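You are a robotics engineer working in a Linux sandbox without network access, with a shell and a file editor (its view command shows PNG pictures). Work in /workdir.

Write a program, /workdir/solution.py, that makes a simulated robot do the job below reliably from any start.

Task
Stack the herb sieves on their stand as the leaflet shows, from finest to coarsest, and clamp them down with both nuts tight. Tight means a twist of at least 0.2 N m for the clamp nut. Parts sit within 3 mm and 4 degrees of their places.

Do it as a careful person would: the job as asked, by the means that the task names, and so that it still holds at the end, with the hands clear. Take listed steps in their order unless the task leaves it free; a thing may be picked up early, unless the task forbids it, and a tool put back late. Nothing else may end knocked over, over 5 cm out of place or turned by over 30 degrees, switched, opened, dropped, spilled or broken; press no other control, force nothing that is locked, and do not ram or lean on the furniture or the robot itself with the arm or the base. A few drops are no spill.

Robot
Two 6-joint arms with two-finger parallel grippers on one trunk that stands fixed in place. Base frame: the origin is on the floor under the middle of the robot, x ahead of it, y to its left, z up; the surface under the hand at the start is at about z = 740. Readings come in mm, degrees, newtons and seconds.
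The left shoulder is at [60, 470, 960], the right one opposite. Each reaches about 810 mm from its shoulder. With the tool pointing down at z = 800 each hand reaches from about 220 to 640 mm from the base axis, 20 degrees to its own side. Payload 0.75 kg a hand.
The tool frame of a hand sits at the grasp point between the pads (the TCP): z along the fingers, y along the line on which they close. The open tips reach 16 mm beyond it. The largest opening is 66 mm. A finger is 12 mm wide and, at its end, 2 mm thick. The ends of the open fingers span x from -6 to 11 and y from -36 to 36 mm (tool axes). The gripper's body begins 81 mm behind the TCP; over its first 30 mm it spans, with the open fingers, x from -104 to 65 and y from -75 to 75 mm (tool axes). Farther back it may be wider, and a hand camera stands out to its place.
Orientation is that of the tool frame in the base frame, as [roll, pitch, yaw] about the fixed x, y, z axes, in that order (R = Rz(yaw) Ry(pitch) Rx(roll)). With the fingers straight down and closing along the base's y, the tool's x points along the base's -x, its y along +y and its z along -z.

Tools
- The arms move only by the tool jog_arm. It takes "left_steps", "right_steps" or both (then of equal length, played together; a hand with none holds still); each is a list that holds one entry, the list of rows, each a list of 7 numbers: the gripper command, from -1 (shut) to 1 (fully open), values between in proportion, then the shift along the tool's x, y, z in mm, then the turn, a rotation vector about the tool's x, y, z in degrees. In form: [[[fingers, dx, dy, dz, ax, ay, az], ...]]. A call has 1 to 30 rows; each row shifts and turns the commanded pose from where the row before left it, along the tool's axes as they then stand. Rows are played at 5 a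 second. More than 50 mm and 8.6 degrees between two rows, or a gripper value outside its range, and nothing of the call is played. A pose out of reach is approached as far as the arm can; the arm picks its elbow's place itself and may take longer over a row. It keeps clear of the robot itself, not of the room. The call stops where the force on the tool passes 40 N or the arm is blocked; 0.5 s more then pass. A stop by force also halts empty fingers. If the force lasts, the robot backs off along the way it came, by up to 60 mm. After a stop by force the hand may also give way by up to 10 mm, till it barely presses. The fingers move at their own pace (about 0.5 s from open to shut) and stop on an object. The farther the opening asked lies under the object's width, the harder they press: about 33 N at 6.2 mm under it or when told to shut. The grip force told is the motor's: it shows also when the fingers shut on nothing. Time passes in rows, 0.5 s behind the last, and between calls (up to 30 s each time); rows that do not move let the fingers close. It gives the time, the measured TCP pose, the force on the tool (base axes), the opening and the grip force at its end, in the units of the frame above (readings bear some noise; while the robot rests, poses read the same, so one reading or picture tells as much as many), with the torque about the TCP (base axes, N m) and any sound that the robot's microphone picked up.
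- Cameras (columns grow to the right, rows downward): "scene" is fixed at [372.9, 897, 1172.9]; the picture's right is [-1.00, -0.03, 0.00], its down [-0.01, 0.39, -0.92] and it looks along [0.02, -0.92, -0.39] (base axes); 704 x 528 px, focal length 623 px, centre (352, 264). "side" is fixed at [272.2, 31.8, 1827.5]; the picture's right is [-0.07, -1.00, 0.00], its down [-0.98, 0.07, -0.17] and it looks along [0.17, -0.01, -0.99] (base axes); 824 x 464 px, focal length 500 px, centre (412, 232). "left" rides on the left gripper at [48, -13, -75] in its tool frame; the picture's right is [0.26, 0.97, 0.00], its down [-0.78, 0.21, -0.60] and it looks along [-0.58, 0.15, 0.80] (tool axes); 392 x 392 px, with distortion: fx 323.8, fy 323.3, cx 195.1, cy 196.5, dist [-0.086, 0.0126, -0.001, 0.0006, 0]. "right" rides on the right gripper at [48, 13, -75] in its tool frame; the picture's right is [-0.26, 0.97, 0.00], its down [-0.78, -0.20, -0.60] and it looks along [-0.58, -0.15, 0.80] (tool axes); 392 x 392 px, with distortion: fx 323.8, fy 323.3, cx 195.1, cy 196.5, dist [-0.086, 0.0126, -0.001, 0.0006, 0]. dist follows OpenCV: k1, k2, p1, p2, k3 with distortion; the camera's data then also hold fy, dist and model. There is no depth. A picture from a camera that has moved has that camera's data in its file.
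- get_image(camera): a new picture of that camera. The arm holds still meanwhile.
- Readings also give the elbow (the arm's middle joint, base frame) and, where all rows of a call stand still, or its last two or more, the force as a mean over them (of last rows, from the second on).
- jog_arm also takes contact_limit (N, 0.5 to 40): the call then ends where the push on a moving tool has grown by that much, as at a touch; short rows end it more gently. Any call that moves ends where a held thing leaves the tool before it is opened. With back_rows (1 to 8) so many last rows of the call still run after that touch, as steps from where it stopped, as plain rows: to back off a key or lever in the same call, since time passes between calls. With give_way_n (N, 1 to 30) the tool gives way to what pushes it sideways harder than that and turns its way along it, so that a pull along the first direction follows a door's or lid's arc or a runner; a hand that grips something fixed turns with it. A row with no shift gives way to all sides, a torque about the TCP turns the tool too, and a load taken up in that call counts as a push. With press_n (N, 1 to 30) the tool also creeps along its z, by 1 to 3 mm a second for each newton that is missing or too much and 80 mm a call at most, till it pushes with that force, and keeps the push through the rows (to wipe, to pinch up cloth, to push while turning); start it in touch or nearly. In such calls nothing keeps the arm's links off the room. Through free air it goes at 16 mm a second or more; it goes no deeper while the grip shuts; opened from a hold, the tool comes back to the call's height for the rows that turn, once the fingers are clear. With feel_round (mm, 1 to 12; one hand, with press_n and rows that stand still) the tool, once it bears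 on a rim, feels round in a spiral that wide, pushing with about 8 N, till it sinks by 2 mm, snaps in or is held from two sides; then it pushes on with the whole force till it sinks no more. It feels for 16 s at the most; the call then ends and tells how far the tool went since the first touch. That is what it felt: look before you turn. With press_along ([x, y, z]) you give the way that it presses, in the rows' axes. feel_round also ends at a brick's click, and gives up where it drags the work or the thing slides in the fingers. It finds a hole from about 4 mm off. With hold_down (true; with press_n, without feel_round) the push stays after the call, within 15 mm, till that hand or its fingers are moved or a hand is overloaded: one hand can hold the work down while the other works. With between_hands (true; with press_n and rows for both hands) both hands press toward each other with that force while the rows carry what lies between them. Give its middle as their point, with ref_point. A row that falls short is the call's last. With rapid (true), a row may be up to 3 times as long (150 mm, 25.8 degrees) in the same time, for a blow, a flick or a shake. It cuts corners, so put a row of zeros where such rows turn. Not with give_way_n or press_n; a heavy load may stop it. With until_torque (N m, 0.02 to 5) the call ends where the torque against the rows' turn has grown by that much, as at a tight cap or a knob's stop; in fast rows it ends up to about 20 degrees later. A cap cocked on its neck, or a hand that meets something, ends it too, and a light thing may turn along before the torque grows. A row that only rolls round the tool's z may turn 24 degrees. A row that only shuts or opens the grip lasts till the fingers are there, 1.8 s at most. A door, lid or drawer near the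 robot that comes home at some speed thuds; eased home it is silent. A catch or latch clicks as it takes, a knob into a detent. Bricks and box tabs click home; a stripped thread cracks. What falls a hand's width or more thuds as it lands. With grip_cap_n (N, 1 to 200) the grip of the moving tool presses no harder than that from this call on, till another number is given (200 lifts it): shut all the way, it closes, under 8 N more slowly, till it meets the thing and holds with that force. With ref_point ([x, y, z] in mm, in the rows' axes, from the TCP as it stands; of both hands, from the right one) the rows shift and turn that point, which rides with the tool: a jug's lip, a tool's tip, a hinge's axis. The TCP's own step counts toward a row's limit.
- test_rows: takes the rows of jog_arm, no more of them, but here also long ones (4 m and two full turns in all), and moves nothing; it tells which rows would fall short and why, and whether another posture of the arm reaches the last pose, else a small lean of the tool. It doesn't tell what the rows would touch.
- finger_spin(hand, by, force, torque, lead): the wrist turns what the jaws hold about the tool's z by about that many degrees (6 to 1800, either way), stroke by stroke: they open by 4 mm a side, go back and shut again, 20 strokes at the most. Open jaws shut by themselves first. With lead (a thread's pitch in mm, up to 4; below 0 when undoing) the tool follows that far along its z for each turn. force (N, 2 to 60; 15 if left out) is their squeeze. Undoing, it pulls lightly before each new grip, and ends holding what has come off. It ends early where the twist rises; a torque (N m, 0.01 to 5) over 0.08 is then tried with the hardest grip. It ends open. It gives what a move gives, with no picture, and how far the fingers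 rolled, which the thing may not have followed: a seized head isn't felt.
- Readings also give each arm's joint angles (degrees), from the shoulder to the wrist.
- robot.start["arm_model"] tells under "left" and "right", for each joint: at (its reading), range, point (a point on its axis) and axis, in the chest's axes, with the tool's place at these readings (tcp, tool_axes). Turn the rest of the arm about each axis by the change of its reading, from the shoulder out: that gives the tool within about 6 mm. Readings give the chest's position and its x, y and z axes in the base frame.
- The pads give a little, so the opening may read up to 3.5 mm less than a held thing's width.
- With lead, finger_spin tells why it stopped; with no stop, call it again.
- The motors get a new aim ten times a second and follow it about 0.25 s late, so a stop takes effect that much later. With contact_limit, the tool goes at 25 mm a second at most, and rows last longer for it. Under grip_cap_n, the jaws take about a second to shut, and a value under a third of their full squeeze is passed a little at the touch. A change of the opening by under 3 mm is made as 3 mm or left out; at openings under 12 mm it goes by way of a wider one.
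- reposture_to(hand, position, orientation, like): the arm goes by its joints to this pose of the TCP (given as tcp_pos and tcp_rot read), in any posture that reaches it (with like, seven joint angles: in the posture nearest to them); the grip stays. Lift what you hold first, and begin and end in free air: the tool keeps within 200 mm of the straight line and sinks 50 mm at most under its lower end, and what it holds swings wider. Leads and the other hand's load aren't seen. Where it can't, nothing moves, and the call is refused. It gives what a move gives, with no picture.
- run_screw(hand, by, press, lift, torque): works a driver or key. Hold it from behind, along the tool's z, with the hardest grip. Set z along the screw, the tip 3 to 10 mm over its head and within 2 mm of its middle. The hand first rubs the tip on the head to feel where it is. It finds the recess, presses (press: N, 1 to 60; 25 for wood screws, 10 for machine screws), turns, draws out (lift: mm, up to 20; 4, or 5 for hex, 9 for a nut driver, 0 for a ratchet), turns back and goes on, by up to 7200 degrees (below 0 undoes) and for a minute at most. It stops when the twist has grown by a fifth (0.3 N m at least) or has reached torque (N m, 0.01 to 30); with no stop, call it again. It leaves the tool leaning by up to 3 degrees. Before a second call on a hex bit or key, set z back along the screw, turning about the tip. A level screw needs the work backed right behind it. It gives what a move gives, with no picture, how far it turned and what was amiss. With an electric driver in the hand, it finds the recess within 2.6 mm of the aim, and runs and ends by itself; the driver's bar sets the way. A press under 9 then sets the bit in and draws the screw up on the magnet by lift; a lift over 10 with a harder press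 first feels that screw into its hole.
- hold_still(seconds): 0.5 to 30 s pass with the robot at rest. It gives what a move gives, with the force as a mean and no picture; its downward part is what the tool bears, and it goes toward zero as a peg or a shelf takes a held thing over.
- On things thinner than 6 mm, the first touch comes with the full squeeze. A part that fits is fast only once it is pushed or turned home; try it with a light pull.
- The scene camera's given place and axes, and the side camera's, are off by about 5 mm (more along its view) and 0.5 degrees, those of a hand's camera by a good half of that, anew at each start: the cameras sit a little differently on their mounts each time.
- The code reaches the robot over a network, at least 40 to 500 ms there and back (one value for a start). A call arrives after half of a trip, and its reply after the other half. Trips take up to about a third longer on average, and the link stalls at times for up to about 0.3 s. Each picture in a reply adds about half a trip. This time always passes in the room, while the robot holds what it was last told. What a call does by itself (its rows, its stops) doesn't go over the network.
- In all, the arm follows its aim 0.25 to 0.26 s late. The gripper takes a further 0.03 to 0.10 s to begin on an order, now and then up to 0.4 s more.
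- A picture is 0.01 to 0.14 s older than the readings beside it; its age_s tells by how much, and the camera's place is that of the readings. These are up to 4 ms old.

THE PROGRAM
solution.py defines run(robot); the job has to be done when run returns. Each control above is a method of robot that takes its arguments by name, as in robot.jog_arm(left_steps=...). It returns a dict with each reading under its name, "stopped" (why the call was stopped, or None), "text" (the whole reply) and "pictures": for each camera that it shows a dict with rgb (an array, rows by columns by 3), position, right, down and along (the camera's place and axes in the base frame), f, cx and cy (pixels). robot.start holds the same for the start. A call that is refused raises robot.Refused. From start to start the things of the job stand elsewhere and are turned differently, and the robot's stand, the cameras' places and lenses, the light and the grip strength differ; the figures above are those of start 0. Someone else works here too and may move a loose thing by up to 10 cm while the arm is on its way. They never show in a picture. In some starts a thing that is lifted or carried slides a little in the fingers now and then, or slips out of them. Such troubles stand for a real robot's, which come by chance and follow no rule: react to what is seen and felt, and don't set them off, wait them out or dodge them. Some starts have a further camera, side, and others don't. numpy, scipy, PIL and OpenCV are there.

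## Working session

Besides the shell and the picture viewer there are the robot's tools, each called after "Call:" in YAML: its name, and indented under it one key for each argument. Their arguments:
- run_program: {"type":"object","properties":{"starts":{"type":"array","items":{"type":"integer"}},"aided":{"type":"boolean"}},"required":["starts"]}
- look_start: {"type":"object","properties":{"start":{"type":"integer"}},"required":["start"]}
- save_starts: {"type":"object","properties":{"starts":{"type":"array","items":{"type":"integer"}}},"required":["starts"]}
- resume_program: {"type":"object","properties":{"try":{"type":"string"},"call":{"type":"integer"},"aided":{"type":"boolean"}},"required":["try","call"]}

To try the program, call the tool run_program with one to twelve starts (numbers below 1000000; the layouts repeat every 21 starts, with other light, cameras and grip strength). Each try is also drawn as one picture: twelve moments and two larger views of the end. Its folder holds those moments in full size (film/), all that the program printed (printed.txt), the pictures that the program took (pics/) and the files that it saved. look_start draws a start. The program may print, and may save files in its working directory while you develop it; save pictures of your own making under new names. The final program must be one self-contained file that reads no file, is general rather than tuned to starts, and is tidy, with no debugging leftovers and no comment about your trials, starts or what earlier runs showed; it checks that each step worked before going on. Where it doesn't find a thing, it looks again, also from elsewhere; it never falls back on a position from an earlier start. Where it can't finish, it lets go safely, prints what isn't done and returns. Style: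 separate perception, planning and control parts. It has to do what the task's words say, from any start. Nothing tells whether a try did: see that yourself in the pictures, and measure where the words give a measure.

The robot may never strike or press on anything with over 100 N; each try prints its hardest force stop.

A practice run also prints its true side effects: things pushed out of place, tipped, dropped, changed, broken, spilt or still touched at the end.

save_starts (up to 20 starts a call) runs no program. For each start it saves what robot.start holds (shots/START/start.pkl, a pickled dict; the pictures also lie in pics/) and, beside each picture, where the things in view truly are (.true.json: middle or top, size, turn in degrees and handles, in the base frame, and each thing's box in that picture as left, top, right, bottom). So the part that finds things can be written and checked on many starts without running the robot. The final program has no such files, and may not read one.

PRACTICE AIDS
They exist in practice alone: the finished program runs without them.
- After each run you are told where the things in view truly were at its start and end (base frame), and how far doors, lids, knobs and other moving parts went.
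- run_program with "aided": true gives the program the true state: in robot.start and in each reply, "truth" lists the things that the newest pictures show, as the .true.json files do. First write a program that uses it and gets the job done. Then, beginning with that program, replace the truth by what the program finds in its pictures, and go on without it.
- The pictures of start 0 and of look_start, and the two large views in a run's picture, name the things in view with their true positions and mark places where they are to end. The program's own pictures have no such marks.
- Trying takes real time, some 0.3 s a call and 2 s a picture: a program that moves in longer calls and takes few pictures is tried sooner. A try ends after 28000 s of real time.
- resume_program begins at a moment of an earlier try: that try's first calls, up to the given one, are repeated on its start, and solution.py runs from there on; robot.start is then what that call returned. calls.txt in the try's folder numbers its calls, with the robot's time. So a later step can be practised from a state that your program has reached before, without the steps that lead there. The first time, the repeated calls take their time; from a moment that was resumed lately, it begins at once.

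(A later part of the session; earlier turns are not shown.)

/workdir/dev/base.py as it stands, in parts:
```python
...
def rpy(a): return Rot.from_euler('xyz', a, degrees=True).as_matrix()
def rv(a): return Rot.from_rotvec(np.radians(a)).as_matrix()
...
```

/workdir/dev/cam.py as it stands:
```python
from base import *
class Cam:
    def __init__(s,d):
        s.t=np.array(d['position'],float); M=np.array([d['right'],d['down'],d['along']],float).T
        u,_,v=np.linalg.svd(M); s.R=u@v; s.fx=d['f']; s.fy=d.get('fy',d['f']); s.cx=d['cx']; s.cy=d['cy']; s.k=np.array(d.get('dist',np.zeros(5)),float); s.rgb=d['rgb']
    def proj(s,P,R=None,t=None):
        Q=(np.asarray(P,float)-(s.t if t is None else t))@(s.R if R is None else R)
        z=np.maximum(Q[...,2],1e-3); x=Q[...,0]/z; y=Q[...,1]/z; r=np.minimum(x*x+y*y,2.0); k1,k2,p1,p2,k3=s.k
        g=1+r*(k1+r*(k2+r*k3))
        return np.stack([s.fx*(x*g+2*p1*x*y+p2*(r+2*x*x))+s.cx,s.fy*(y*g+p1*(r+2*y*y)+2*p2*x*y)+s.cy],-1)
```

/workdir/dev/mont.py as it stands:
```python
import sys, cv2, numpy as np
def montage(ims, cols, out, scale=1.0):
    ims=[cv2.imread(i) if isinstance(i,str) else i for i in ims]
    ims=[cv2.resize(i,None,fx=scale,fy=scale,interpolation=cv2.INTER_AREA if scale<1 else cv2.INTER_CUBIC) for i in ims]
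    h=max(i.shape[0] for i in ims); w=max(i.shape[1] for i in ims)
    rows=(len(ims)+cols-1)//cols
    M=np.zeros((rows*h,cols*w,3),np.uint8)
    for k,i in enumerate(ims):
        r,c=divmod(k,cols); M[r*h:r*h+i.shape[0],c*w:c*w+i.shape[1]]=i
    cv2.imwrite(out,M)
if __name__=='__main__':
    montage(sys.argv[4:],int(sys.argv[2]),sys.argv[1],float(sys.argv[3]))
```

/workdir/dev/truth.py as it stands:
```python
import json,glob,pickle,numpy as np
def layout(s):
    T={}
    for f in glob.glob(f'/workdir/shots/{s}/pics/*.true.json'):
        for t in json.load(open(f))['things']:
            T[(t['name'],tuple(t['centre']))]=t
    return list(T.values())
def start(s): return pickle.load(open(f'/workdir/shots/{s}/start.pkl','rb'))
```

Call:
run_program:
  starts: [2,4,9,11]
  aided: true

```text
start 2: the program ran to its end; ended at 164 s after 130 calls; force stops 1, the hardest at 40 N; side effects: none; picture: runs/007_start2/film.png
truly, at the start (base frame, mm): catch pan middle [324.0, -124.0, 753.0], turned -150.0 degrees; green sieve middle [320.0, 238.0, 753.0], turned 168.0 degrees; red sieve middle [412.0, 426.0, 753.0], turned 42.0 degrees; blue sieve middle [434.0, -393.0, 753.0], turned 66.0 degrees; yellow sieve middle [641.0, 330.0, 753.0], turned -109.0 degrees; purple sieve middle [674.0, 194.0, 753.0], turned -169.0 degrees; orange sieve middle [321.0, 56.0, 753.0], turned 58.0 degrees; sieve lid middle [591.0, -227.0, 753.0], turned 108.0 degrees; clamp bar middle [420.0, 71.0, 755.0], turned -88.0 degrees; clamp nut middle [523.0, 320.0, 749.0], turned -60.0 degrees; clamp nut middle [610.0, 84.0, 749.0], turned 88.0 degrees; sieve stand middle [520.0, 80.0, 847.0], turned -90.0 degrees
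truly, at the end (base frame, mm): catch pan middle [324.0, -124.0, 753.0], turned -150.0 degrees; green sieve middle [360.0, 396.0, 753.0], turned 162.0 degrees; red sieve middle [427.0, 439.0, 753.0], turned 37.0 degrees; blue sieve middle [434.0, -393.0, 753.0], turned 66.0 degrees; yellow sieve middle [641.0, 330.0, 753.0], turned -109.0 degrees; purple sieve middle [674.0, 194.0, 753.0], turned -169.0 degrees; orange sieve middle [260.0, 23.0, 753.0], turned 39.0 degrees; sieve lid middle [591.0, -227.0, 753.0], turned 108.0 degrees; clamp bar middle [381.0, 313.0, 755.0], turned 141.0 degrees; clamp nut middle [523.0, 320.0, 749.0], turned -60.0 degrees; clamp nut middle [610.0, 84.0, 749.0], turned 88.0 degrees; sieve stand middle [353.0, 240.0, 847.0], turned 141.0 degrees
 [0.22, -0.24, -0.02] open 65.9 q [21.9, 48.6, 0.0, 50.1, -1.2, 83.3, -50.9]  []
J right t 133.3 cmd [ 364.8 -515.6  981.2] err [ 2.1  1.4 -5.4] rot [ 1.3  1.  -0.2] F [9.3, 0.9, 2.6] T [0.08, 0.32, -0.17] open 65.9 q [-1.3, -1.5, 0.0, 109.3, -10.9, 81.0, -72.3]  []
J right t 137.4 cmd [264.5 -42.2 949. ] err [1.3 0.1 1.6] rot [0.1 0.2 0.2] F [-7.2, -15.2, -3.7] T [0.27, -0.17, 0.09] open 65.9 q [67.3, 34.6, 0.0, 61.0, -7.2, 97.1, -25.3]  []
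J right t 141.1 cmd [ 262.3 -353.   944.3] err [2.1 3.2 1.6] rot [0.3 0.3 0.2] F [6.4, 4.2, 1.8] T [-0.26, 0.15, -0.02] open 65.9 q [33.1, -20.6, 0.0, 133.6, -3.5, 64.2, 30.9]  []
J right t 142.2 cmd [ 251.7 -341.6  945. ] err [-0.2 -1.1 -0.7] rot [ 0.4  0.1 -0. ] F [-5.5, -3.5, -3.5] T [0.11, -0.3, -0.01] open 65.9 q [34.1, -19.9, 0.0, 133.1, -0.6, 66.7, 33.6]  []
J right t 143.1 cmd [ 262.3 -353.   944.3] err [0.6 3.4 0.9] rot [ 0.7  0.7 -0.4] F [7.4, 5.5, 1.5] T [-0.08, 0.26, -0.06] open 65.9 q [33.0, -20.7, 0.0, 133.7, -3.0, 64.2, 31.1]  []
J right t 144.2 cmd [ 272.4 -364.2  944.5] err [0.1 3.3 0.2] rot [ 0.6  0.8 -0.5] F [6.9, 5.2, 1.7] T [-0.1, 0.29, -0.08] open 65.9 q [31.6, -22.1, 0.0, 135.2, -6.0, 61.3, 28.3]  []
J right t 145.1 cmd [ 262.3 -353.   944.3] err [-0.8 -1.1 -1.3] rot [ 0.3  0.2 -0.1] F [-4.7, -4.2, -3.9] T [0.12, -0.28, 0.08] open 65.9 q [32.6, -21.4, 0.0, 134.7, -3.5, 63.7, 30.7]  []
J right t 148.2 cmd [ 210.5   -7.7 1013.1] err [ 1.5 -0.1  3.1] rot [ 0.   0.2 -0.2] F [-6.2, -17.2, -6.9] T [0.19, -0.24, -0.05] open 65.9 q [71.1, 35.1, 0.0, 46.8, 1.8, 107.2, 14.4]  []
J right t 152.4 cmd [ 435.7 -431.3  818.8] err [-1.1  7.5 -4.4] rot [1.4 1.3 0. ] F [9.6, -1.8, -6.3] T [0.24, 0.1, 0.23] open 65.9 q [-12.0, 21.1, 0.0, 125.0, 62.3, 44.2, -132.3]  []
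J right t 156.3 cmd [ 295.1 -372.1  922. ] err [ 1.4  3.  -0.5] rot [ 1.   0.5 -0.3] F [8.0, 3.3, -1.3] T [0.17, -0.28, -0.06] open 65.9 q [22.2, -12.4, 0.0, 131.2, 1.3, 61.1, 15.6]  []
J right t 159.2 cmd [ 237.8 -117.4  826.9] err [ 2.7 -2.3  2.6] rot [-0.3  0.1 -0.4] F [-3.3, -7.3, 3.1] T [-0.26, -0.05, -0.13] open 65.9 q [71.3, 14.7, 0.0, 123.3, -35.7, 30.0, 85.7]  []
J right t 162.9 cmd [ 330. -440. 1050.] err [ 0.  -0.4 -7. ] rot [ 0.6  1.3 -0.5] F [0.6, 0.5, -5.8] T [-0.01, -0.27, 0.01] open 65.9 q [5.7, -15.5, 0.0, 109.8, 0.7, 87.1, 6.1]  []
J right t 163.8 cmd [ 330. -440. 1050.] err [-0.3  0.  -6.6] rot [ 0.7  1.4 -0.4] F [0.2, 1.1, -5.8] T [-0.05, -0.33, -0.01] open 65.9 q [5.7, -15.6, 0.0, 109.7, 0.9, 87.2, 6.1]  []
real 132.5453884601593

start 4: the program ran to its end; ended at 142 s after 130 calls; force stops 4, the hardest at 56 N; side effects: none; picture: runs/007_start4/film.png
truly, at the start (base frame, mm): catch pan middle [392.0, -332.0, 753.0], turned 104.0 degrees; green sieve middle [328.0, 108.0, 753.0], turned 91.0 degrees; red sieve middle [472.0, 303.0, 753.0], turned 167.0 degrees; blue sieve middle [659.0, -319.0, 753.0], turned 37.0 degrees; yellow sieve middle [566.0, 466.0, 753.0], turned -156.0 degrees; purple sieve middle [697.0, 203.0, 753.0], turned 13.0 degrees; orange sieve middle [385.0, -181.0, 753.0], turned 7.0 degrees; sieve lid middle [609.0, -167.0, 753.0], turned 68.0 degrees; clamp bar middle [377.0, -43.0, 755.0], turned 139.0 degrees; clamp nut middle [558.0, 245.0, 749.0], turned 82.0 degrees; clamp nut middle [527.0, -324.0, 749.0], turned -99.0 degrees; sieve stand middle [570.0, 30.0, 847.0], turned -90.0 degrees
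truly, at the end (base frame, mm): catch pan middle [392.0, -332.0, 753.0], turned 104.0 degrees; green sieve middle [328.0, 108.0, 753.0], turned 91.0 degrees; red sieve middle [472.0, 303.0, 753.0], turned 167.0 degrees; blue sieve middle [659.0, -319.0, 753.0], turned 37.0 degrees; yellow sieve middle [566.0, 466.0, 753.0], turned -156.0 degrees; purple sieve middle [697.0, 203.0, 753.0], turned 13.0 degrees; orange sieve middle [385.0, -181.0, 753.0], turned 7.0 degrees; sieve lid middle [609.0, -167.0, 753.0], turned 68.0 degrees; clamp bar middle [377.0, -43.0, 755.0], turned 139.0 degrees; clamp nut middle [558.0, 245.0, 749.0], turned 82.0 degrees; clamp nut middle [527.0, -324.0, 749.0], turned -99.0 degrees
.3] T [0.11, -0.25, 0.0] open 66.0 q [40.1, 38.9, 0.0, 54.6, -0.7, 113.8, -21.5]  []
J right t 117.3 cmd [ 300.6 -261.2  949. ] err [-3.1 -4.1 -3.8] rot [-0.2  0.7 -0.6] F [6.5, 6.3, -1.0] T [-0.05, 0.17, -0.06] open 66.0 q [45.1, 4.4, 0.0, 108.4, -6.9, 80.7, -22.8]  []
J right t 119.9 cmd [ 486.  -286.4  944.3] err [-5.6 -3.1 -1.9] rot [ 0.1  0.6 -0.1] F [-9.0, -4.4, -0.1] T [-0.18, 0.26, 0.01] open 66.0 q [24.4, 19.7, 0.0, 86.0, -2.8, 71.1, 19.2]  []
J right t 122.2 cmd [ 250.1 -196.6 1013.1] err [-2.3 -0.3 -4.4] rot [-0.1 -0.1 -0.3] F [5.4, 7.9, -0.5] T [0.17, -0.22, -0.03] open 66.0 q [54.1, 1.4, 0.0, 98.6, 2.3, 88.9, 18.9]  []
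J right t 123.1 cmd [ 232.9 -187.8 1013.8] err [-4.9 -2.5 -2.2] rot [ 0.1 -0.4 -0.3] F [-5.5, -8.2, -3.4] T [0.19, -0.24, 0.0] open 66.0 q [55.8, 2.1, 0.0, 97.8, 5.2, 91.8, 22.0]  []
J right t 123.8 cmd [ 250.1 -196.6 1013.1] err [-3.9  0.2 -5.8] rot [-0.6  0.4 -0.3] F [6.3, 9.0, 1.8] T [-0.17, 0.21, -0.04] open 66.0 q [54.3, 1.9, 0.0, 98.4, 2.5, 89.4, 19.1]  []
J right t 124.7 cmd [ 267.  -206.1 1013.2] err [-3.   1.7 -5.3] rot [-0.7  0.4 -0.5] F [6.6, 8.6, 1.5] T [-0.19, 0.23, -0.02] open 66.0 q [52.8, 0.6, 0.0, 99.6, -0.6, 86.6, 16.3]  []
J right t 125.4 cmd [ 250.1 -196.6 1013.1] err [-1.4 -3.4 -2.5] rot [ 0.2 -0.5 -0.2] F [-4.2, -6.8, -3.6] T [0.14, -0.23, 0.01] open 66.0 q [53.9, 0.7, 0.0, 99.1, 2.0, 88.7, 18.5]  []
J right t 129.3 cmd [ 469.5 -380.   818.8] err [-3.7  0.7  4.5] rot [ 0.4 -0.   0.1] F [1.9, -0.8, 4.3] T [0.15, 0.11, 0.21] open 66.0 q [-4.1, 23.1, 0.0, 118.1, 60.4, 43.5, -126.2]  []
J right t 133.1 cmd [ 282.4 -104.6  991.3] err [-3.8 -3.  -4.4] rot [-0.   0.4  0.2] F [-2.7, -4.6, -3.8] T [0.19, -0.07, 0.04] open 66.0 q [63.5, 24.3, 0.0, 71.9, -10.0, 99.6, -17.7]  []
J right t 136.0 cmd [ 519.4 -303.7  922. ] err [-2.5 -2.   1.9] rot [ 0.3 -0.1  0.1] F [1.1, -0.3, 3.9] T [-0.18, 0.23, 0.04] open 66.0 q [19.7, 27.9, 0.0, 76.3, 0.3, 75.4, 10.6]  []
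J right t 138.8 cmd [ 313.3 -261.9  826.9] err [-0.6 -3.5 -2.1] rot [-0.7  0.1 -0.3] F [5.6, 6.9, -4.6] T [-0.28, 0.05, -0.2] open 66.0 q [51.1, 7.4, 0.0, 136.5, -43.4, 29.9, 103.1]  []
J right t 141.4 cmd [ 330. -440. 1050.] err [-3.5 -2.3 -7.5] rot [ 0.2  0.6 -0.3] F [1.6, 1.3, -5.2] T [-0.05, -0.17, 0.0] open 66.0 q [5.8, -16.7, 0.0, 110.9, 0.2, 86.4, 6.0]  []
J right t 142.2 cmd [ 330. -440. 1050.] err [-3.8 -1.8 -7.1] rot [ 0.3  0.7 -0.3] F [1.1, 0.5, -5.2] T [-0.08, -0.3, -0.04] open 66.0 q [5.8, -16.7, 0.0, 110.9, 0.4, 86.5, 5.9]  []
real 119.73753571510315

start 9: the program ran to its end; ended at 157 s after 130 calls; force stops 0; side effects: none; picture: runs/007_start9/film.png
truly, at the start (base frame, mm): catch pan middle [497.0, -246.0, 753.0], turned 99.0 degrees; green sieve middle [324.0, 129.0, 753.0], turned 83.0 degrees; red sieve middle [510.0, 229.0, 753.0], turned -99.0 degrees; blue sieve middle [561.0, -364.0, 753.0], turned 90.0 degrees; yellow sieve middle [683.0, 259.0, 753.0], turned 113.0 degrees; purple sieve middle [693.0, 114.0, 753.0], turned 106.0 degrees; orange sieve middle [567.0, -129.0, 753.0], turned 170.0 degrees; sieve lid middle [609.0, -239.0, 753.0], turned 169.0 degrees; clamp bar middle [368.0, -126.0, 755.0], turned -169.0 degrees; clamp nut middle [418.0, 265.0, 749.0], turned -132.0 degrees; clamp nut middle [332.0, -66.0, 749.0], turned 78.0 degrees; sieve stand middle [520.0, 30.0, 847.0], turned -90.0 degrees
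truly, at the end (base frame, mm): catch pan middle [497.0, -246.0, 753.0], turned 99.0 degrees; green sieve middle [324.0, 129.0, 753.0], turned 83.0 degrees; red sieve middle [510.0, 229.0, 753.0], turned -99.0 degrees; blue sieve middle [561.0, -364.0, 753.0], turned 90.0 degrees; yellow sieve middle [683.0, 259.0, 753.0], turned 113.0 degrees; purple sieve middle [693.0, 114.0, 753.0], turned 106.0 degrees; orange sieve middle [567.0, -129.0, 753.0], turned 170.0 degrees; sieve lid middle [609.0, -239.0, 753.0], turned 169.0 degrees; clamp bar middle [368.0, -126.0, 755.0], turned -169.0 degrees; clamp nut middle [418.0, 265.0, 749.0], turned -132.0 degrees; clamp nut middle [332.0, -66.0, 749.0], turned 78.0 degrees
 6.3, -2.4] T [-0.1, -0.02, -0.18] open 65.9 q [47.3, -7.7, 0.0, 147.4, -54.9, 28.1, 101.6]  []
J right t 134.2 cmd [262.7  15.6 860.5] err [ 0.3 -0.7  1.7] rot [-0.1 -0.6 -0.1] F [-6.7, -14.5, 0.2] T [0.18, -0.19, 0.01] open 65.9 q [67.5, 40.4, 0.0, 66.7, -0.7, 73.1, -19.0]  []
J right t 137.3 cmd [420.9 -78.2 922.3] err [ -1.6  -2.  -15.7] rot [-1.4  1.3  0.2] F [2.2, 1.8, -5.7] T [0.17, -0.07, 0.04] open 65.9 q [48.5, 38.8, 0.0, 60.9, -3.2, 80.4, 45.0]  []
J right t 139.6 cmd [ 433.3 -369.8  873.9] err [ 0.2  3.5 -5.6] rot [0.4 0.9 0.2] F [10.5, 1.4, -3.6] T [-0.04, 0.13, 0.05] open 65.9 q [11.5, 8.0, 0.0, 121.2, 13.6, 35.9, -18.4]  []
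J right t 140.5 cmd [ 427.3 -352.4  870.2] err [-1.8  0.5 -1.5] rot [0.5 0.1 0.4] F [-9.8, -2.4, 0.2] T [-0.04, -0.21, 0.04] open 65.9 q [12.5, 8.3, 0.0, 120.7, 16.8, 38.4, -16.3]  []
J right t 141.3 cmd [ 433.3 -369.8  873.9] err [ 0.7  3.8 -6. ] rot [ 0.7  1.  -0.2] F [11.4, 1.3, -3.3] T [0.02, 0.23, -0.01] open 65.9 q [11.4, 8.2, 0.0, 121.1, 13.9, 35.8, -18.3]  []
J right t 142.2 cmd [ 438.5 -386.6  878.4] err [-0.4  3.6 -5.1] rot [ 0.9  1.  -0.1] F [11.7, 1.5, -3.2] T [0.08, 0.18, -0.01] open 65.9 q [9.8, 6.3, 0.0, 123.0, 11.5, 32.7, -21.9]  []
J right t 143.0 cmd [ 433.3 -369.8  873.9] err [-2.5  0.2 -1.4] rot [0.4 0.1 0.2] F [-9.4, -2.5, -0.1] T [-0.09, -0.26, 0.05] open 65.9 q [11.1, 6.6, 0.0, 122.4, 13.7, 35.3, -18.9]  []
J right t 145.5 cmd [339.9 -84.6 951. ] err [-0.4 -2.2  0.4] rot [0.4 0.2 0.2] F [-7.2, -11.3, -2.0] T [0.23, -0.02, 0.0] open 65.9 q [56.9, 20.3, 0.0, 83.7, -7.6, 69.7, 54.1]  []
J right t 148.0 cmd [ 496.1 -302.1  843.1] err [1.8 0.8 6.1] rot [ 0.6 -0.3  0. ] F [0.9, 0.5, 4.2] T [-0.14, 0.21, 0.05] open 65.9 q [20.9, 30.2, 0.0, 87.8, 0.5, 61.5, 44.2]  []
J right t 150.7 cmd [ 224.3 -194.4  866.6] err [ 1.4  1.4 -2.4] rot [-0.2  0.1 -0.4] F [4.8, 7.9, -3.3] T [-0.16, 0.15, -0.09] open 65.9 q [60.3, -5.0, 0.0, 141.9, -6.4, 18.1, 33.0]  []
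J right t 152.4 cmd [328.3 -48.5 837.3] err [-0.3 -2.6  3.1] rot [ 0.1  0.1 -0.1] F [-3.4, -8.7, 1.4] T [0.17, 0.08, 0.05] open 65.9 q [66.4, 26.4, 0.0, 104.1, -45.1, 33.5, 69.6]  []
J right t 156.5 cmd [ 330. -440. 1050.] err [ 3.5  1.1 -1.7] rot [ 0.4 -0.  -0.1] F [9.5, 0.9, 2.3] T [-0.04, -0.22, -0.03] open 65.9 q [6.2, -15.8, 0.0, 109.0, 0.4, 86.8, 6.2]  []
J right t 157.3 cmd [ 330. -440. 1050.] err [ 3.1  1.2 -1.6] rot [ 0.5  0.1 -0.1] F [9.1, 1.4, 3.3] T [-0.06, -0.28, -0.03] open 65.9 q [6.2, -15.8, 0.0, 109.0, 0.5, 86.9, 6.1]  []
real 124.6980996131897

start 11: the program ran to its end; ended at 174 s after 130 calls; force stops 3, the hardest at 40 N; side effects: none; picture: runs/007_start11/film.png
truly, at the start (base frame, mm): catch pan middle [271.0, -250.0, 753.0], turned 12.0 degrees; green sieve middle [455.0, 185.0, 753.0], turned -90.0 degrees; red sieve middle [440.0, 324.0, 753.0], turned 150.0 degrees; blue sieve middle [604.0, -118.0, 753.0], turned -178.0 degrees; yellow sieve middle [678.0, 221.0, 753.0], turned 7.0 degrees; purple sieve middle [565.0, 219.0, 753.0], turned -93.0 degrees; orange sieve middle [277.0, -4.0, 753.0], turned 65.0 degrees; sieve lid middle [592.0, -301.0, 753.0], turned 31.0 degrees; clamp bar middle [396.0, 52.0, 755.0], turned 61.0 degrees; clamp nut middle [488.0, 433.0, 749.0], turned 74.0 degrees; clamp nut middle [455.0, -189.0, 749.0], turned -83.0 degrees; sieve stand middle [520.0, 30.0, 847.0], turned -90.0 degrees
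truly, at the end (base frame, mm): catch pan middle [271.0, -250.0, 753.0], turned 12.0 degrees; green sieve middle [455.0, 185.0, 753.0], turned -90.0 degrees; red sieve middle [440.0, 324.0, 753.0], turned 150.0 degrees; blue sieve middle [604.0, -118.0, 753.0], turned -178.0 degrees; yellow sieve middle [678.0, 221.0, 753.0], turned 7.0 degrees; purple sieve middle [565.0, 219.0, 753.0], turned -93.0 degrees; orange sieve middle [277.0, -4.0, 753.0], turned 65.0 degrees; sieve lid middle [592.0, -301.0, 753.0], turned 31.0 degrees; clamp bar middle [396.0, 52.0, 755.0], turned 61.0 degrees; clamp nut middle [488.0, 433.0, 749.0], turned 74.0 degrees; clamp nut middle [455.0, -189.0, 749.0], turned -83.0 degrees
-0.22, 0.14, 0.02] open 66.1 q [42.6, 27.0, 0.0, 74.3, -2.9, 75.3, 18.3]  []
J right t 142.4 cmd [ 168.7  -70.4 1013.1] err [ 3.1  4.2 -9.5] rot [-0.6 -0.1 -0.2] F [3.5, 13.3, 0.3] T [0.19, -0.17, -0.02] open 66.1 q [73.8, 18.9, 0.0, 75.7, 1.5, 95.1, 15.4]  []
J right t 146.7 cmd [ 412.6 -488.6  818.8] err [ 2.   6.7 -4.4] rot [1.2 0.4 0.1] F [3.9, -2.7, -1.9] T [0.13, 0.06, 0.18] open 66.1 q [-22.5, 19.0, 0.0, 129.3, 62.9, 44.5, -137.4]  []
J right t 150.7 cmd [ 467.5 -144.6  922. ] err [-1.1  1.8 -2.3] rot [0.6 0.6 0.3] F [-12.4, -9.2, -2.0] T [0.21, -0.09, -0.02] open 66.1 q [38.5, 36.2, 0.0, 62.9, 0.9, 80.8, 10.4]  []
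J right t 152.0 cmd [ 448.3 -129.3  916.5] err [ 1.6  0.1 -1.3] rot [ 0.3 -0.1  0.4] F [-13.5, -10.1, -0.9] T [0.06, -0.23, 0.03] open 66.1 q [39.9, 37.6, 0.0, 61.3, 3.2, 83.6, 13.3]  []
J right t 152.9 cmd [ 467.5 -144.6  922. ] err [  1.1   1.2 -12.5] rot [-0.2  1.2 -0.2] F [15.1, 10.7, 0.6] T [-0.04, 0.25, -0.04] open 66.1 q [38.4, 37.7, 0.0, 62.3, 0.7, 80.9, 10.8]  []
J right t 154.2 cmd [ 486.  -160.5  928.4] err [  0.4   1.8 -14.5] rot [-0.4  1.4 -0.2] F [15.8, 12.2, -0.4] T [-0.03, 0.24, -0.02] open 66.1 q [37.0, 36.4, 0.0, 63.7, -2.4, 78.0, 7.9]  []
J right t 155.2 cmd [ 467.5 -144.6  922. ] err [ 0.4  0.3 -5.4] rot [0.  0.2 0.4] F [-10.6, -7.8, -2.9] T [0.06, -0.22, 0.02] open 66.1 q [38.5, 36.3, 0.0, 63.2, 0.2, 80.3, 10.5]  []
J right t 158.5 cmd [ 183.6 -229.6  826.9] err [17.6 12.   2.6] rot [-0.6 -0.8 -1.6] F [4.1, 10.1, -4.0] T [-0.2, -0.05, -0.33] open 66.1 q [75.1, 1.6, 0.0, 143.9, -46.3, 29.7, 107.6]  []
J right t 162.3 cmd [ 501.9 -333.8  992.3] err [9.4 7.2 5. ] rot [-0.6 -0.2 -0.7] F [-14.1, -5.7, -4.4] T [-0.08, -0.14, -0.03] open 66.1 q [17.3, 32.4, 0.0, 55.2, 0.7, 103.2, -0.6]  []
J right t 165.9 cmd [361.6   0.7 825.3] err [13.2 10.7  4.9] rot [-0.7 -0.6 -0.3] F [1.3, 0.8, 4.6] T [-0.16, 0.11, -0.12] open 66.1 q [61.7, 39.8, 0.0, 78.5, -21.6, 42.1, 37.1]  []
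J right t 169.0 cmd [374.4 -72.1 942.4] err [  9.2   8.9 -14.4] rot [-2.3  0.5 -0.4] F [2.2, 4.2, -6.3] T [0.11, -0.17, -0.01] open 66.1 q [52.5, 39.2, 0.0, 56.2, -2.7, 88.8, -29.9]  []
J right t 172.8 cmd [ 330. -440. 1050.] err [ 9.5 13.   4.1] rot [-0.4  0.  -0.1] F [7.9, 1.1, 3.5] T [-0.09, 0.13, 0.02] open 66.1 q [9.0, -14.4, 0.0, 106.6, -0.4, 87.9, 9.1]  []
J right t 173.7 cmd [ 330. -440. 1050.] err [ 8.8 12.9  3.5] rot [-0.4  0.1 -0.2] F [8.4, 1.3, 3.5] T [-0.13, 0.16, 0.0] open 66.1 q [9.0, -14.4, 0.0, 106.7, -0.4, 87.9, 9.1]  []
real 128.569433927536
```

```bash
cd /workdir; ls runs; tail -qn1 runs/*/printed.txt | cut -c1-100
```

```text
003_start9
004_start0
005_start0
006_start0
007_start11
007_start2
007_start4
007_start9
{'stopped': None, 'text': 'right hand would fall short: row 1 (row 1: joint 2 at its end (1 is at th
AssertionError: unreachable
121.98537731170654
real 128.569433927536
real 132.5453884601593
real 119.73753571510315
real 124.6980996131897
```

```bash
cd /workdir; for s in 2 4 11; do echo start $s; grep -n -B1 -E "\] [a-zA-Z]+ .*\[\]$" runs/007_start$s/printed.txt | grep -E "force|blocked|stop" | cut -c1-330; done; python3 - <<'EOF'
import sys; sys.path.insert(0,'dev')
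from base import *
log=pickle.load(open('runs/007_start2/log.pkl','rb')); last=None
for i,(n,k,o) in enumerate(log):
    st=[(t['centre'],t['yaw'],t['tilt']) for t in o.get('truth',[]) if t['name']=='sieve stand']
    if st!=last and st: print(i,n,o.get('time'),st,o.get('left_tcp_pos'),o.get('left_contact_force'),o['stopped']); last=st
print([t['name'] for t in log[0][2]['truth']])
EOF
```

```text
start 2
25:J left t 49.0 cmd [237.5 -93.2 817.6] err [170.3 127.7 -47.4] rot [ 29.3   1.6 -12.2] F [-11.8, 18.8, 3.3] T [-0.19, -0.22, -0.09] open 65.9 q [57.6, 62.8, 0.0, 43.8, -17.8, 82.2, -0.8] stopped in row 6 (left hand): the force on the tool passed its limit at 40 N (the readings are from after the stop); the commanded pose is no
start 4
19:J left t 43.4 cmd [132.8 -89.6 891.2] err [ 166.9  214.5 -113.5] rot [ -7.  -22.9 -74.1] F [-1.8, 1.7, 2.5] T [0.26, -0.06, 0.18] open 66.0 q [50.5, 23.8, 0.0, 128.8, 116.4, 11.1, -169.3] stopped in row 1 (left hand): the force on the tool passed its limit at 56 N (the readings are from after the stop); the commanded pose is 
24:J left t 49.9 cmd [471.7 370.  913.3] err [  56.3 -363.5 -138.1] rot [ -8.2  29.5 175.5] F [10.7, -9.3, -3.9] T [0.0, -0.08, 0.03] open 66.0 q [40.8, 72.5, 0.0, 23.6, 14.2, 68.1, -115.6] stopped in row 2 (left hand): the force on the tool passed its limit at 40 N (the readings are from after the stop); the commanded pose is n
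26:J left t 53.4 cmd [541.2 203.  893.3] err [ -96.2 -105.  -128.9] rot [  15.1  -28.4 -165.1] F [-3.3, 3.1, 0.1] T [0.09, 0.21, -0.02] open 66.0 q [40.5, 43.1, 0.0, 84.5, 15.0, 39.1, -149.7] stopped in row 7 (left hand): the force on the tool passed its limit at 45 N (the readings are from after the stop); the commanded pose is
28:J left t 56.7 cmd [569.5 328.3 843.8] err [  -4.4 -225.9   31.5] rot [  41.9  -50.  -124. ] F [-16.1, 10.5, 1.4] T [-0.62, -0.9, 0.08] open 66.0 q [36.7, 44.8, 0.0, 59.2, -2.7, 52.4, -144.9] stopped in row 5 (left hand): the force on the tool passed its limit at 40 N (the readings are from after the stop); the commanded pose 
start 11
7:J left t 21.2 cmd [374.2 138.6 850.3] err [ 100.7 -122.2  -18.4] rot [ 19.9   7.3 -26.2] F [-6.7, 8.0, -0.9] T [0.22, 0.25, 0.16] open 66.1 q [56.5, 67.7, 0.0, 24.5, -28.7, 86.0, 22.9] stopped in row 9 (left hand): the force on the tool passed its limit at 40 N (the readings are from after the stop); the commanded pose is now 
8:J left t 23.0 cmd [218.2  35.6 842.6] err [233.5 -31.   23.4] rot [  6.6 -27.6  18.9] F [-4.8, 8.7, 1.5] T [-0.1, 0.13, -0.03] open 66.1 q [58.3, 66.4, 0.0, 19.9, -26.4, 92.3, 13.5] stopped in row 4 (left hand): the force on the tool passed its limit at 40 N (the readings are from after the stop); the commanded pose is now the
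13:J left t 29.6 cmd [118.6 -88.6 877.6] err [322.2  23.3  16.1] rot [ 18.8 -23.7  18.3] F [-2.0, 3.1, 2.5] T [0.02, 0.06, 0.05] open 66.1 q [64.9, 66.6, 0.0, 19.0, -36.9, 79.6, 25.8] stopped in row 4 (left hand): the force on the tool passed its limit at 40 N (the readings are from after the stop); the commanded pose is now the
0 start 0.0 [([520.0, 80.0, 847.0], -90.0, 0)] [367.6, 331.3, 1069.6] [0.7, -0.8, -0.1] None
49 jog_arm 55.5 [([520.0, 81.0, 847.0], -91.0, 0)] [502.9, 123.9, 808.9] [-4.7, -2.3, -2.9] None
51 jog_arm 56.6 [([520.0, 81.0, 847.0], -90.0, 0)] [501.6, 122.7, 812.4] [-5.7, 2.5, -0.1] None
53 get_image None [([519.0, 82.0, 847.0], -91.0, 0)] None None None
57 jog_arm 61.4 [([518.0, 81.0, 847.0], -91.0, 0)] [577.9, 90.8, 854.6] [-9.4, 9.3, 1.5] None
59 jog_arm 65.9 [([372.0, 262.0, 857.0], 140.0, 16)] [446.3, 256.6, 854.5] [8.4, -17.0, -5.9] None
61 jog_arm 70.3 [([353.0, 240.0, 847.0], 141.0, 0)] [564.3, 295.3, 974.5] [-13.2, 7.2, -2.8] None
['catch pan', 'green sieve', 'red sieve', 'blue sieve', 'yellow sieve', 'purple sieve', 'orange sieve', 'sieve lid', 'clamp bar', 'clamp nut', 'clamp nut', 'sieve stand']
```

View /workdir/runs/007_start2/film.png

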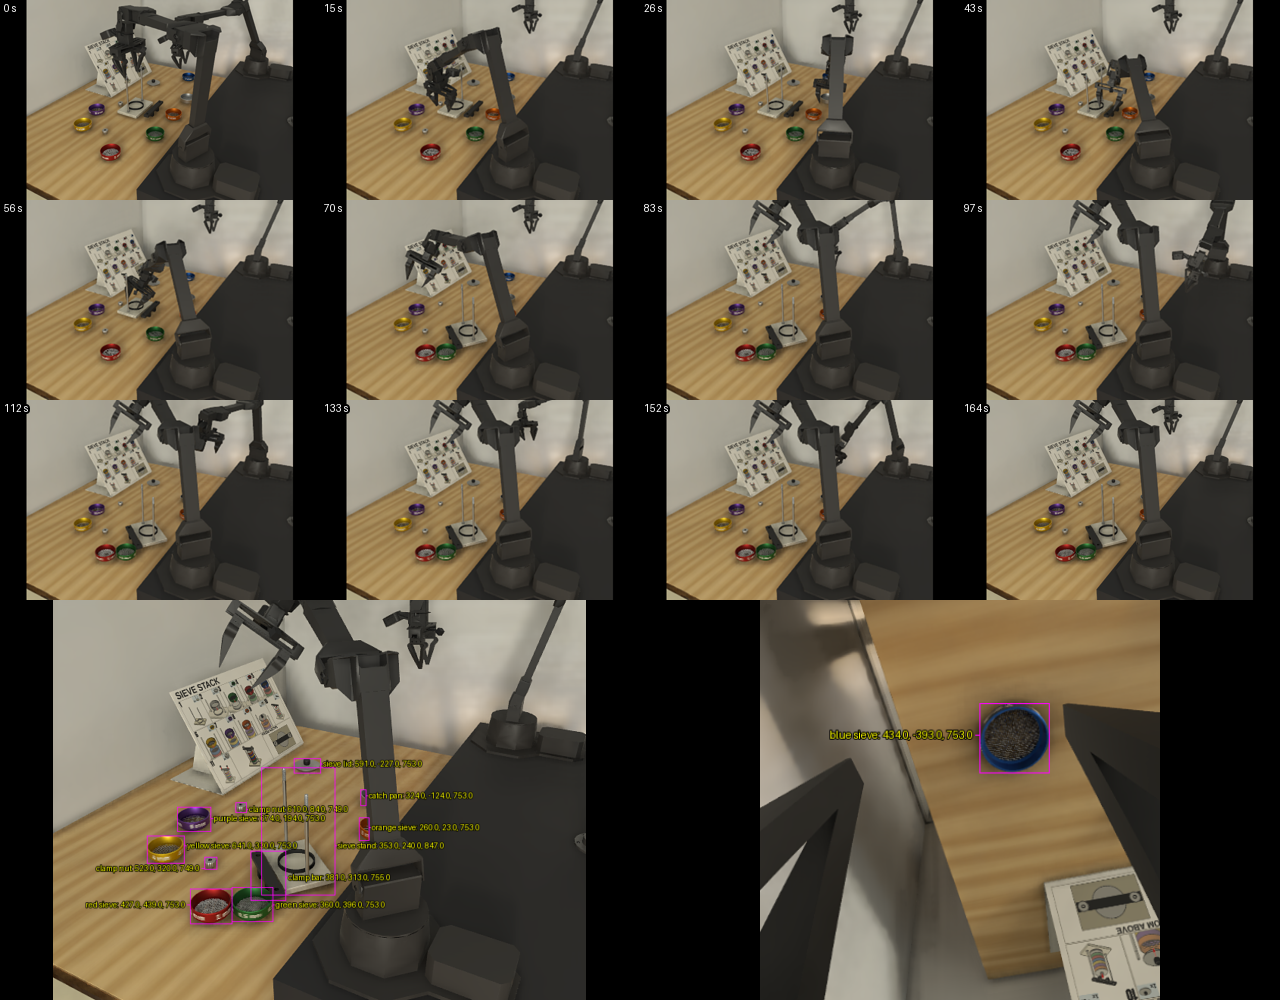

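```bash
cd /workdir; python3 - <<'EOF'
import sys; sys.path.insert(0,'dev')
from base import *
for s in (2,4,9,11):
    log=pickle.load(open(f'runs/007_start{s}/log.pkl','rb')); print('START',s)
    P={h:(np.array(log[0][2][h+'_tcp_pos']),rpy(log[0][2][h+'_tcp_rot'])) for h in('left','right')}; shown=0; prev={'left':0,'right':0}
    for i,(n,k,o) in enumerate(log):
        if n!='jog_arm': continue
        for h in P:
            if h+'_steps' in k:
                p,R=P[h]
                for r in k[h+'_steps'][0]: p=p+R@r[1:4]; R=R@rv(r[4:])
                P[h]=(p,R); e=np.linalg.norm(p-o[h+'_tcp_pos'])
                extra=[l for l in o['text'].split('\n') if not l.startswith(('time','left_','right_','chest')) and 'allow a turn' not in l]
                if (extra or e>prev[h]+14) and shown<3:
                    print(i,h,p,'err',round(e),o[h+'_joint angles'],extra); shown+=1
                prev[h]=e
EOF
```

```text
START 2
9 left [ 59.2  70.1 854.8] err 159 [76.5, 20.7, 0.0, 107.7, -23.6, 53.2, 49.8] ["left hand out of reach, approached as far as the arm can: row 11 (row 11: the arm would meet the robot's body; short by 27.0 mm and 5.0 degrees)"]
11 left [256.5  90.  842.6] err 138 [55.2, 69.2, 0.0, 26.1, -11.7, 109.1, -17.7] ['left hand out of reach, approached as far as the arm can: row 9 (row 9: joint 2 at its end (1 is at the shoulder); short by 12.0 mm and 3.0 degrees)']
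21 left [312.7 132.7 843.3] err 141 [50.7, 69.9, 0.0, 22.8, -13.8, 105.0, -42.1] ['left hand out of reach, approached as far as the arm can: row 7 (row 7: joint 2 at its end (1 is at the shoulder); short by 17.0 mm and 5.0 degrees)']
START 4
11 left [176.9 280.1 833.2] err 57 [70.5, -12.6, 0.0, 160.3, -100.2, 20.6, 114.7] ["left hand out of reach, approached as far as the arm can: row 21 (row 21: the arm would meet the robot's body; short by 6.0 mm and 1.0 degrees)"]
21 left [449.3  82.5 844.4] err 61 [47.9, 43.1, 0.0, 57.7, -12.2, 66.5, 32.0] []
25 left [475.6 -45.2 848.4] err 27 [52.1, 67.5, 0.0, 14.4, -0.3, 78.7, -11.4] ['left hand out of reach, approached as far as the arm can: row 4 (row 4: joint 2 at its end (1 is at the shoulder); short by 12.0 mm and 2.0 degrees)']
START 9
5 left [169.7 297.3 833.2] err 52 [68.5, -14.3, 0.0, 162.1, -85.1, 20.9, 93.9] ["left hand out of reach, approached as far as the arm can: row 17 (row 17: the arm would meet the robot's body; short by 20.0 mm and 3.0 degrees)"]
21 left [579.5 252.1 843.8] err 71 [17.1, 42.0, 0.0, 60.1, 21.0, 60.1, -44.9] []
27 left [420.8  66.2 907. ] err 47 [50.3, 60.9, 0.0, 16.6, -10.3, 102.6, 2.9] ['left hand out of reach, approached as far as the arm can: row 10 (row 10: the arm is stretched; short by 3.0 mm and 3.0 degrees)']
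START 11
9 left [ 23.6  41.2 854.8] err 183 [78.0, 24.4, 0.0, 100.7, -20.8, 53.8, 38.7] ["left hand out of reach, approached as far as the arm can: row 9 (row 9: the arm would meet the robot's body; short by 6.0 mm and 1.0 degrees)"]
11 left [374.2 138.6 850.3] err 159 [56.5, 67.7, 0.0, 24.5, -28.7, 86.0, 22.9] ['left hand out of reach, approached as far as the arm can: row 8 (row 8: joint 2 at its end (1 is at the shoulder); short by 20.0 mm and 2.0 degrees)', 'stops so far: 1, the hardest at 40 N', 'stopped in row 9 (left hand): the force on the tool passed its limit at 40 N (the readings are from after the stop); the commanded pose is now the measured one']
13 left [218.2  35.6 842.6] err 237 [58.3, 66.4, 0.0, 19.9, -26.4, 92.3, 13.5] ['stops so far: 2, the hardest at 40 N', 'stopped in row 4 (left hand): the force on the tool passed its limit at 40 N (the readings are from after the stop); the commanded pose is now the measured one']
```

```bash
cd /workdir; cat >> dev/cam.py <<'EOF'
    def ray(s,uv,R=None):
        uv=np.asarray(uv,float); K=np.array([[s.fx,0,s.cx],[0,s.fy,s.cy],[0,0,1]])
        n=cv2.undistortPoints(uv.reshape(-1,1,2),K,s.k).reshape(uv.shape)
        d=np.concatenate([n,np.ones(n.shape[:-1]+(1,))],-1)@(s.R if R is None else R).T
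        return d/np.linalg.norm(d,axis=-1,keepdims=True)
    def onz(s,uv,z):
        d=s.ray(uv); return s.t+d*((z-s.t[2])/d[...,2:])
EOF
python3 - <<'EOF'
import sys; sys.path.insert(0,'dev')
from cam import *
import truth
c=Cam(truth.start(0)['pictures']['side'])
print('platform',c.onz([[250,372],[600,345],[120,383]],833)); print('table',c.onz([[157,368],[718,330],[660,0],[160,25]],740))
for s,px in ((5,[[272,258],[560,117]]),(18,[[252,380],[440,95]])):
    print(Cam(truth.start(s)['pictures']['side']).onz(px,833))
# rods from the scene picture of start 9 and hand picture
log=pickle.load(open('runs/004_start0/log.pkl','rb'))
im=[o['pictures']['right'] for n,k,o in log if n=='get_image' and k['camera']=='right']
from mont import montage
montage([cv2.resize(i['rgb'][...,::-1],None,fx=2,fy=2,interpolation=cv2.INTER_CUBIC) for i in im[-2:]],2,'v/a.png')
EOF
```

```text
platform [[ 190.6  350.2  833. ]
 [ 192.3 -328.3  833. ]
 [ 188.1  599.2  833. ]]
table [[ 205.3  575.3  740. ]
 [ 197.6 -617.2  740. ]
 [ 974.8 -613.9  740. ]
 [ 995.8  578.2  740. ]]
[[ 200.  -583.   833. ]
 [ 256.3  376.4  833. ]]
[[ 227.4 -563.7  833. ]
 [ 340.7  380.8  833. ]]
```

View /workdir/v/a.png

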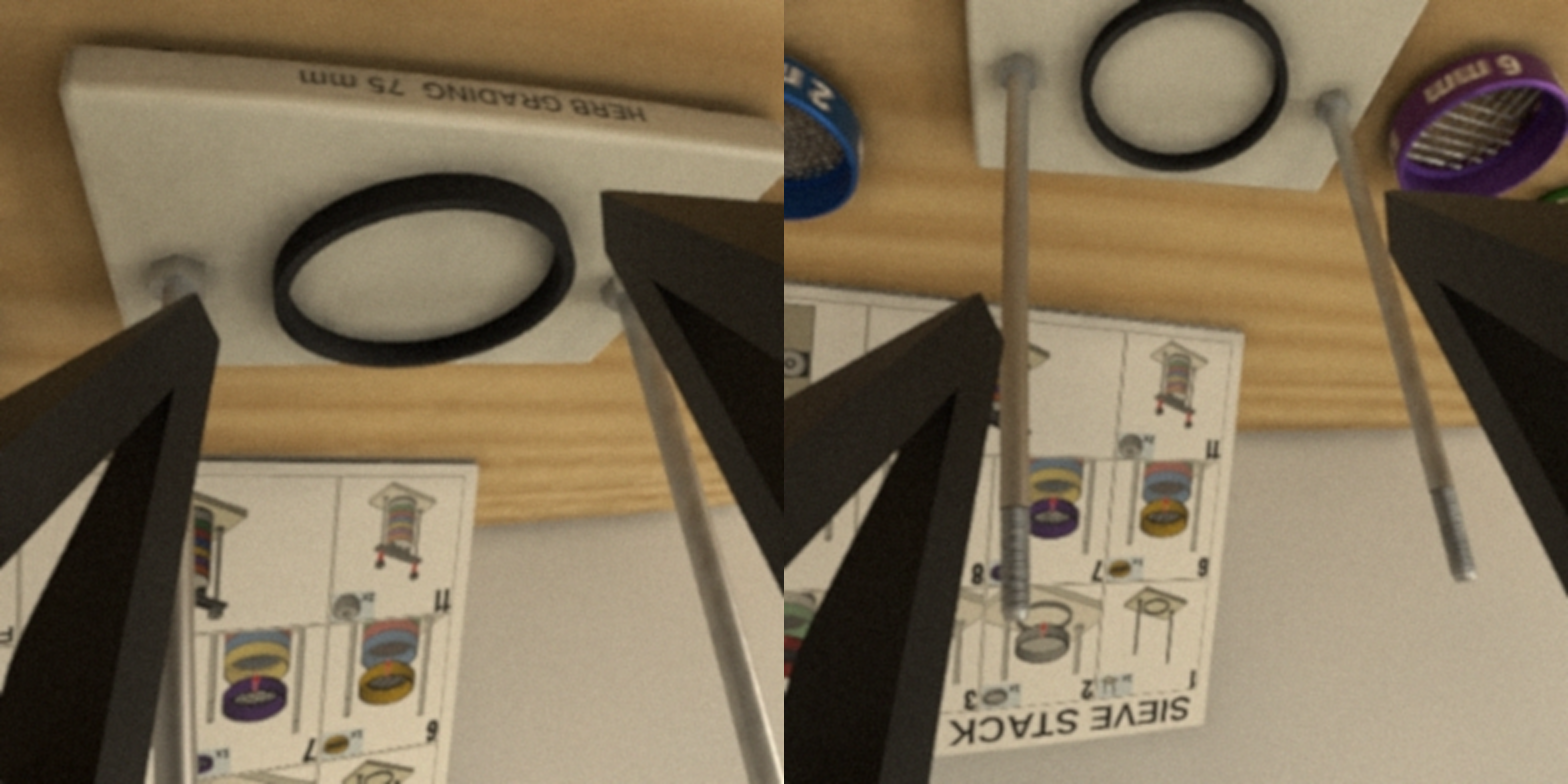

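```bash
cd /workdir; cat > dev/data.py <<'EOF'
from cam import *
def shots(run):
    """(hand, cam dict, readings, truth) of each hand picture of a run"""
    log=pickle.load(open(f'/workdir/runs/{run}/log.pkl','rb')); out=[]; rd=log[0][2]
    for n,k,o in log:
        if 'left_tcp_pos' in o: rd=o
        if n=='get_image' and k['camera'] in('left','right'): out.append((k['camera'],o['pictures'][k['camera']],rd,o.get('truth')))
    return out
EOF
python3 - <<'EOF'
import sys; sys.path.insert(0,'dev')
from data import *
import truth
from mont import montage
def lc(rgb):
    f=np.log(cv2.GaussianBlur(rgb,(0,0),1).astype(np.float32)+4); return f[...,0]-f[...,1],f[...,2]-f[...,1],f.mean(-1)
H=np.zeros((500,500)); C=np.zeros((500,500,3))
def add(rgb,ref=None):
    a,b,l=lc(rgb); m=(a>0)&(a<.55)&(b<-.25)&(b>-.9)&(l>3.7)
    if m.mean()<.15: return
    r=np.median(a[m]),np.median(b[m]),np.median(l[m])
    x=((a-r[0])*130+250).astype(int).clip(0,499); y=((b-r[1])*130+220).astype(int).clip(0,499)
    np.add.at(H,(y,x),1); np.add.at(C,(y,x),rgb[...,::-1]); return r
for s in range(40):
    d=truth.start(s)
    rs=[add(d['pictures'][h]['rgb']) for h in('left','right')]
    np.set_printoptions(precision=2)
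    if s<14: print(s,[np.array(r) if r else None for r in rs])
for run in('007_start9','007_start4'):
    rs=np.array([add(c['rgb']) or (np.nan,)*3 for h,c,rd,T in shots(run) if h=='right']); print(np.nanmean(rs,0),np.nanstd(rs,0))
col=C/np.maximum(H,1)[...,None]; col=col/np.maximum(col.max(-1,keepdims=True),1)*255
im=(col*np.clip(np.log10(H+1)/2.5,0,1)[...,None]).astype(np.uint8); im=cv2.resize(im,None,fx=1.8,fy=1.8)
for v in np.arange(-1.5,2.1,.5):
    cv2.putText(im,f'{v:.1f}',(int((v*130+250)*1.8)-10,890),0,.45,(255,255,255)); cv2.putText(im,f'{v:.1f}',(0,int((v*130+220)*1.8)+4),0,.45,(255,255,255))
    for w in np.arange(-1.5,2.1,.5): cv2.circle(im,(int((v*130+250)*1.8),int((w*130+220)*1.8)),1,(255,255,255))
cv2.imwrite('v/a.png',im)
EOF
```

```text
0 [array([ 0.22, -0.46,  4.79], dtype=float32), array([ 0.25, -0.5 ,  4.6 ], dtype=float32)]
1 [array([ 0.29, -0.44,  4.81], dtype=float32), array([ 0.19, -0.38,  4.72], dtype=float32)]
2 [array([ 0.18, -0.42,  4.82], dtype=float32), array([ 0.21, -0.44,  4.81], dtype=float32)]
3 [array([ 0.2 , -0.36,  4.64], dtype=float32), array([ 0.21, -0.36,  4.76], dtype=float32)]
4 [array([ 0.25, -0.48,  4.64], dtype=float32), array([ 0.24, -0.46,  4.55], dtype=float32)]
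5 [array([ 0.19, -0.44,  4.9 ], dtype=float32), array([ 0.21, -0.44,  4.88], dtype=float32)]
6 [array([ 0.27, -0.47,  4.66], dtype=float32), array([ 0.27, -0.45,  4.59], dtype=float32)]
7 [array([ 0.19, -0.39,  4.85], dtype=float32), array([ 0.21, -0.42,  4.76], dtype=float32)]
8 [array([ 0.17, -0.39,  4.98], dtype=float32), array([ 0.23, -0.42,  4.96], dtype=float32)]
9 [array([ 0.18, -0.37,  4.96], dtype=float32), array([ 0.2 , -0.38,  4.91], dtype=float32)]
10 [array([ 0.17, -0.36,  4.95], dtype=float32), array([ 0.21, -0.41,  4.59], dtype=float32)]
11 [array([ 0.28, -0.44,  4.81], dtype=float32), array([ 0.17, -0.44,  4.6 ], dtype=float32)]
12 [array([ 0.22, -0.4 ,  4.76], dtype=float32), array([ 0.2 , -0.41,  4.64], dtype=float32)]
13 [array([ 0.23, -0.44,  4.95], dtype=float32), array([ 0.23, -0.45,  4.88], dtype=float32)]
[ 0.2  -0.37  4.9 ] [0.01 0.02 0.07]
[ 0.23 -0.45  4.6 ] [0.01 0.01 0.08]
```

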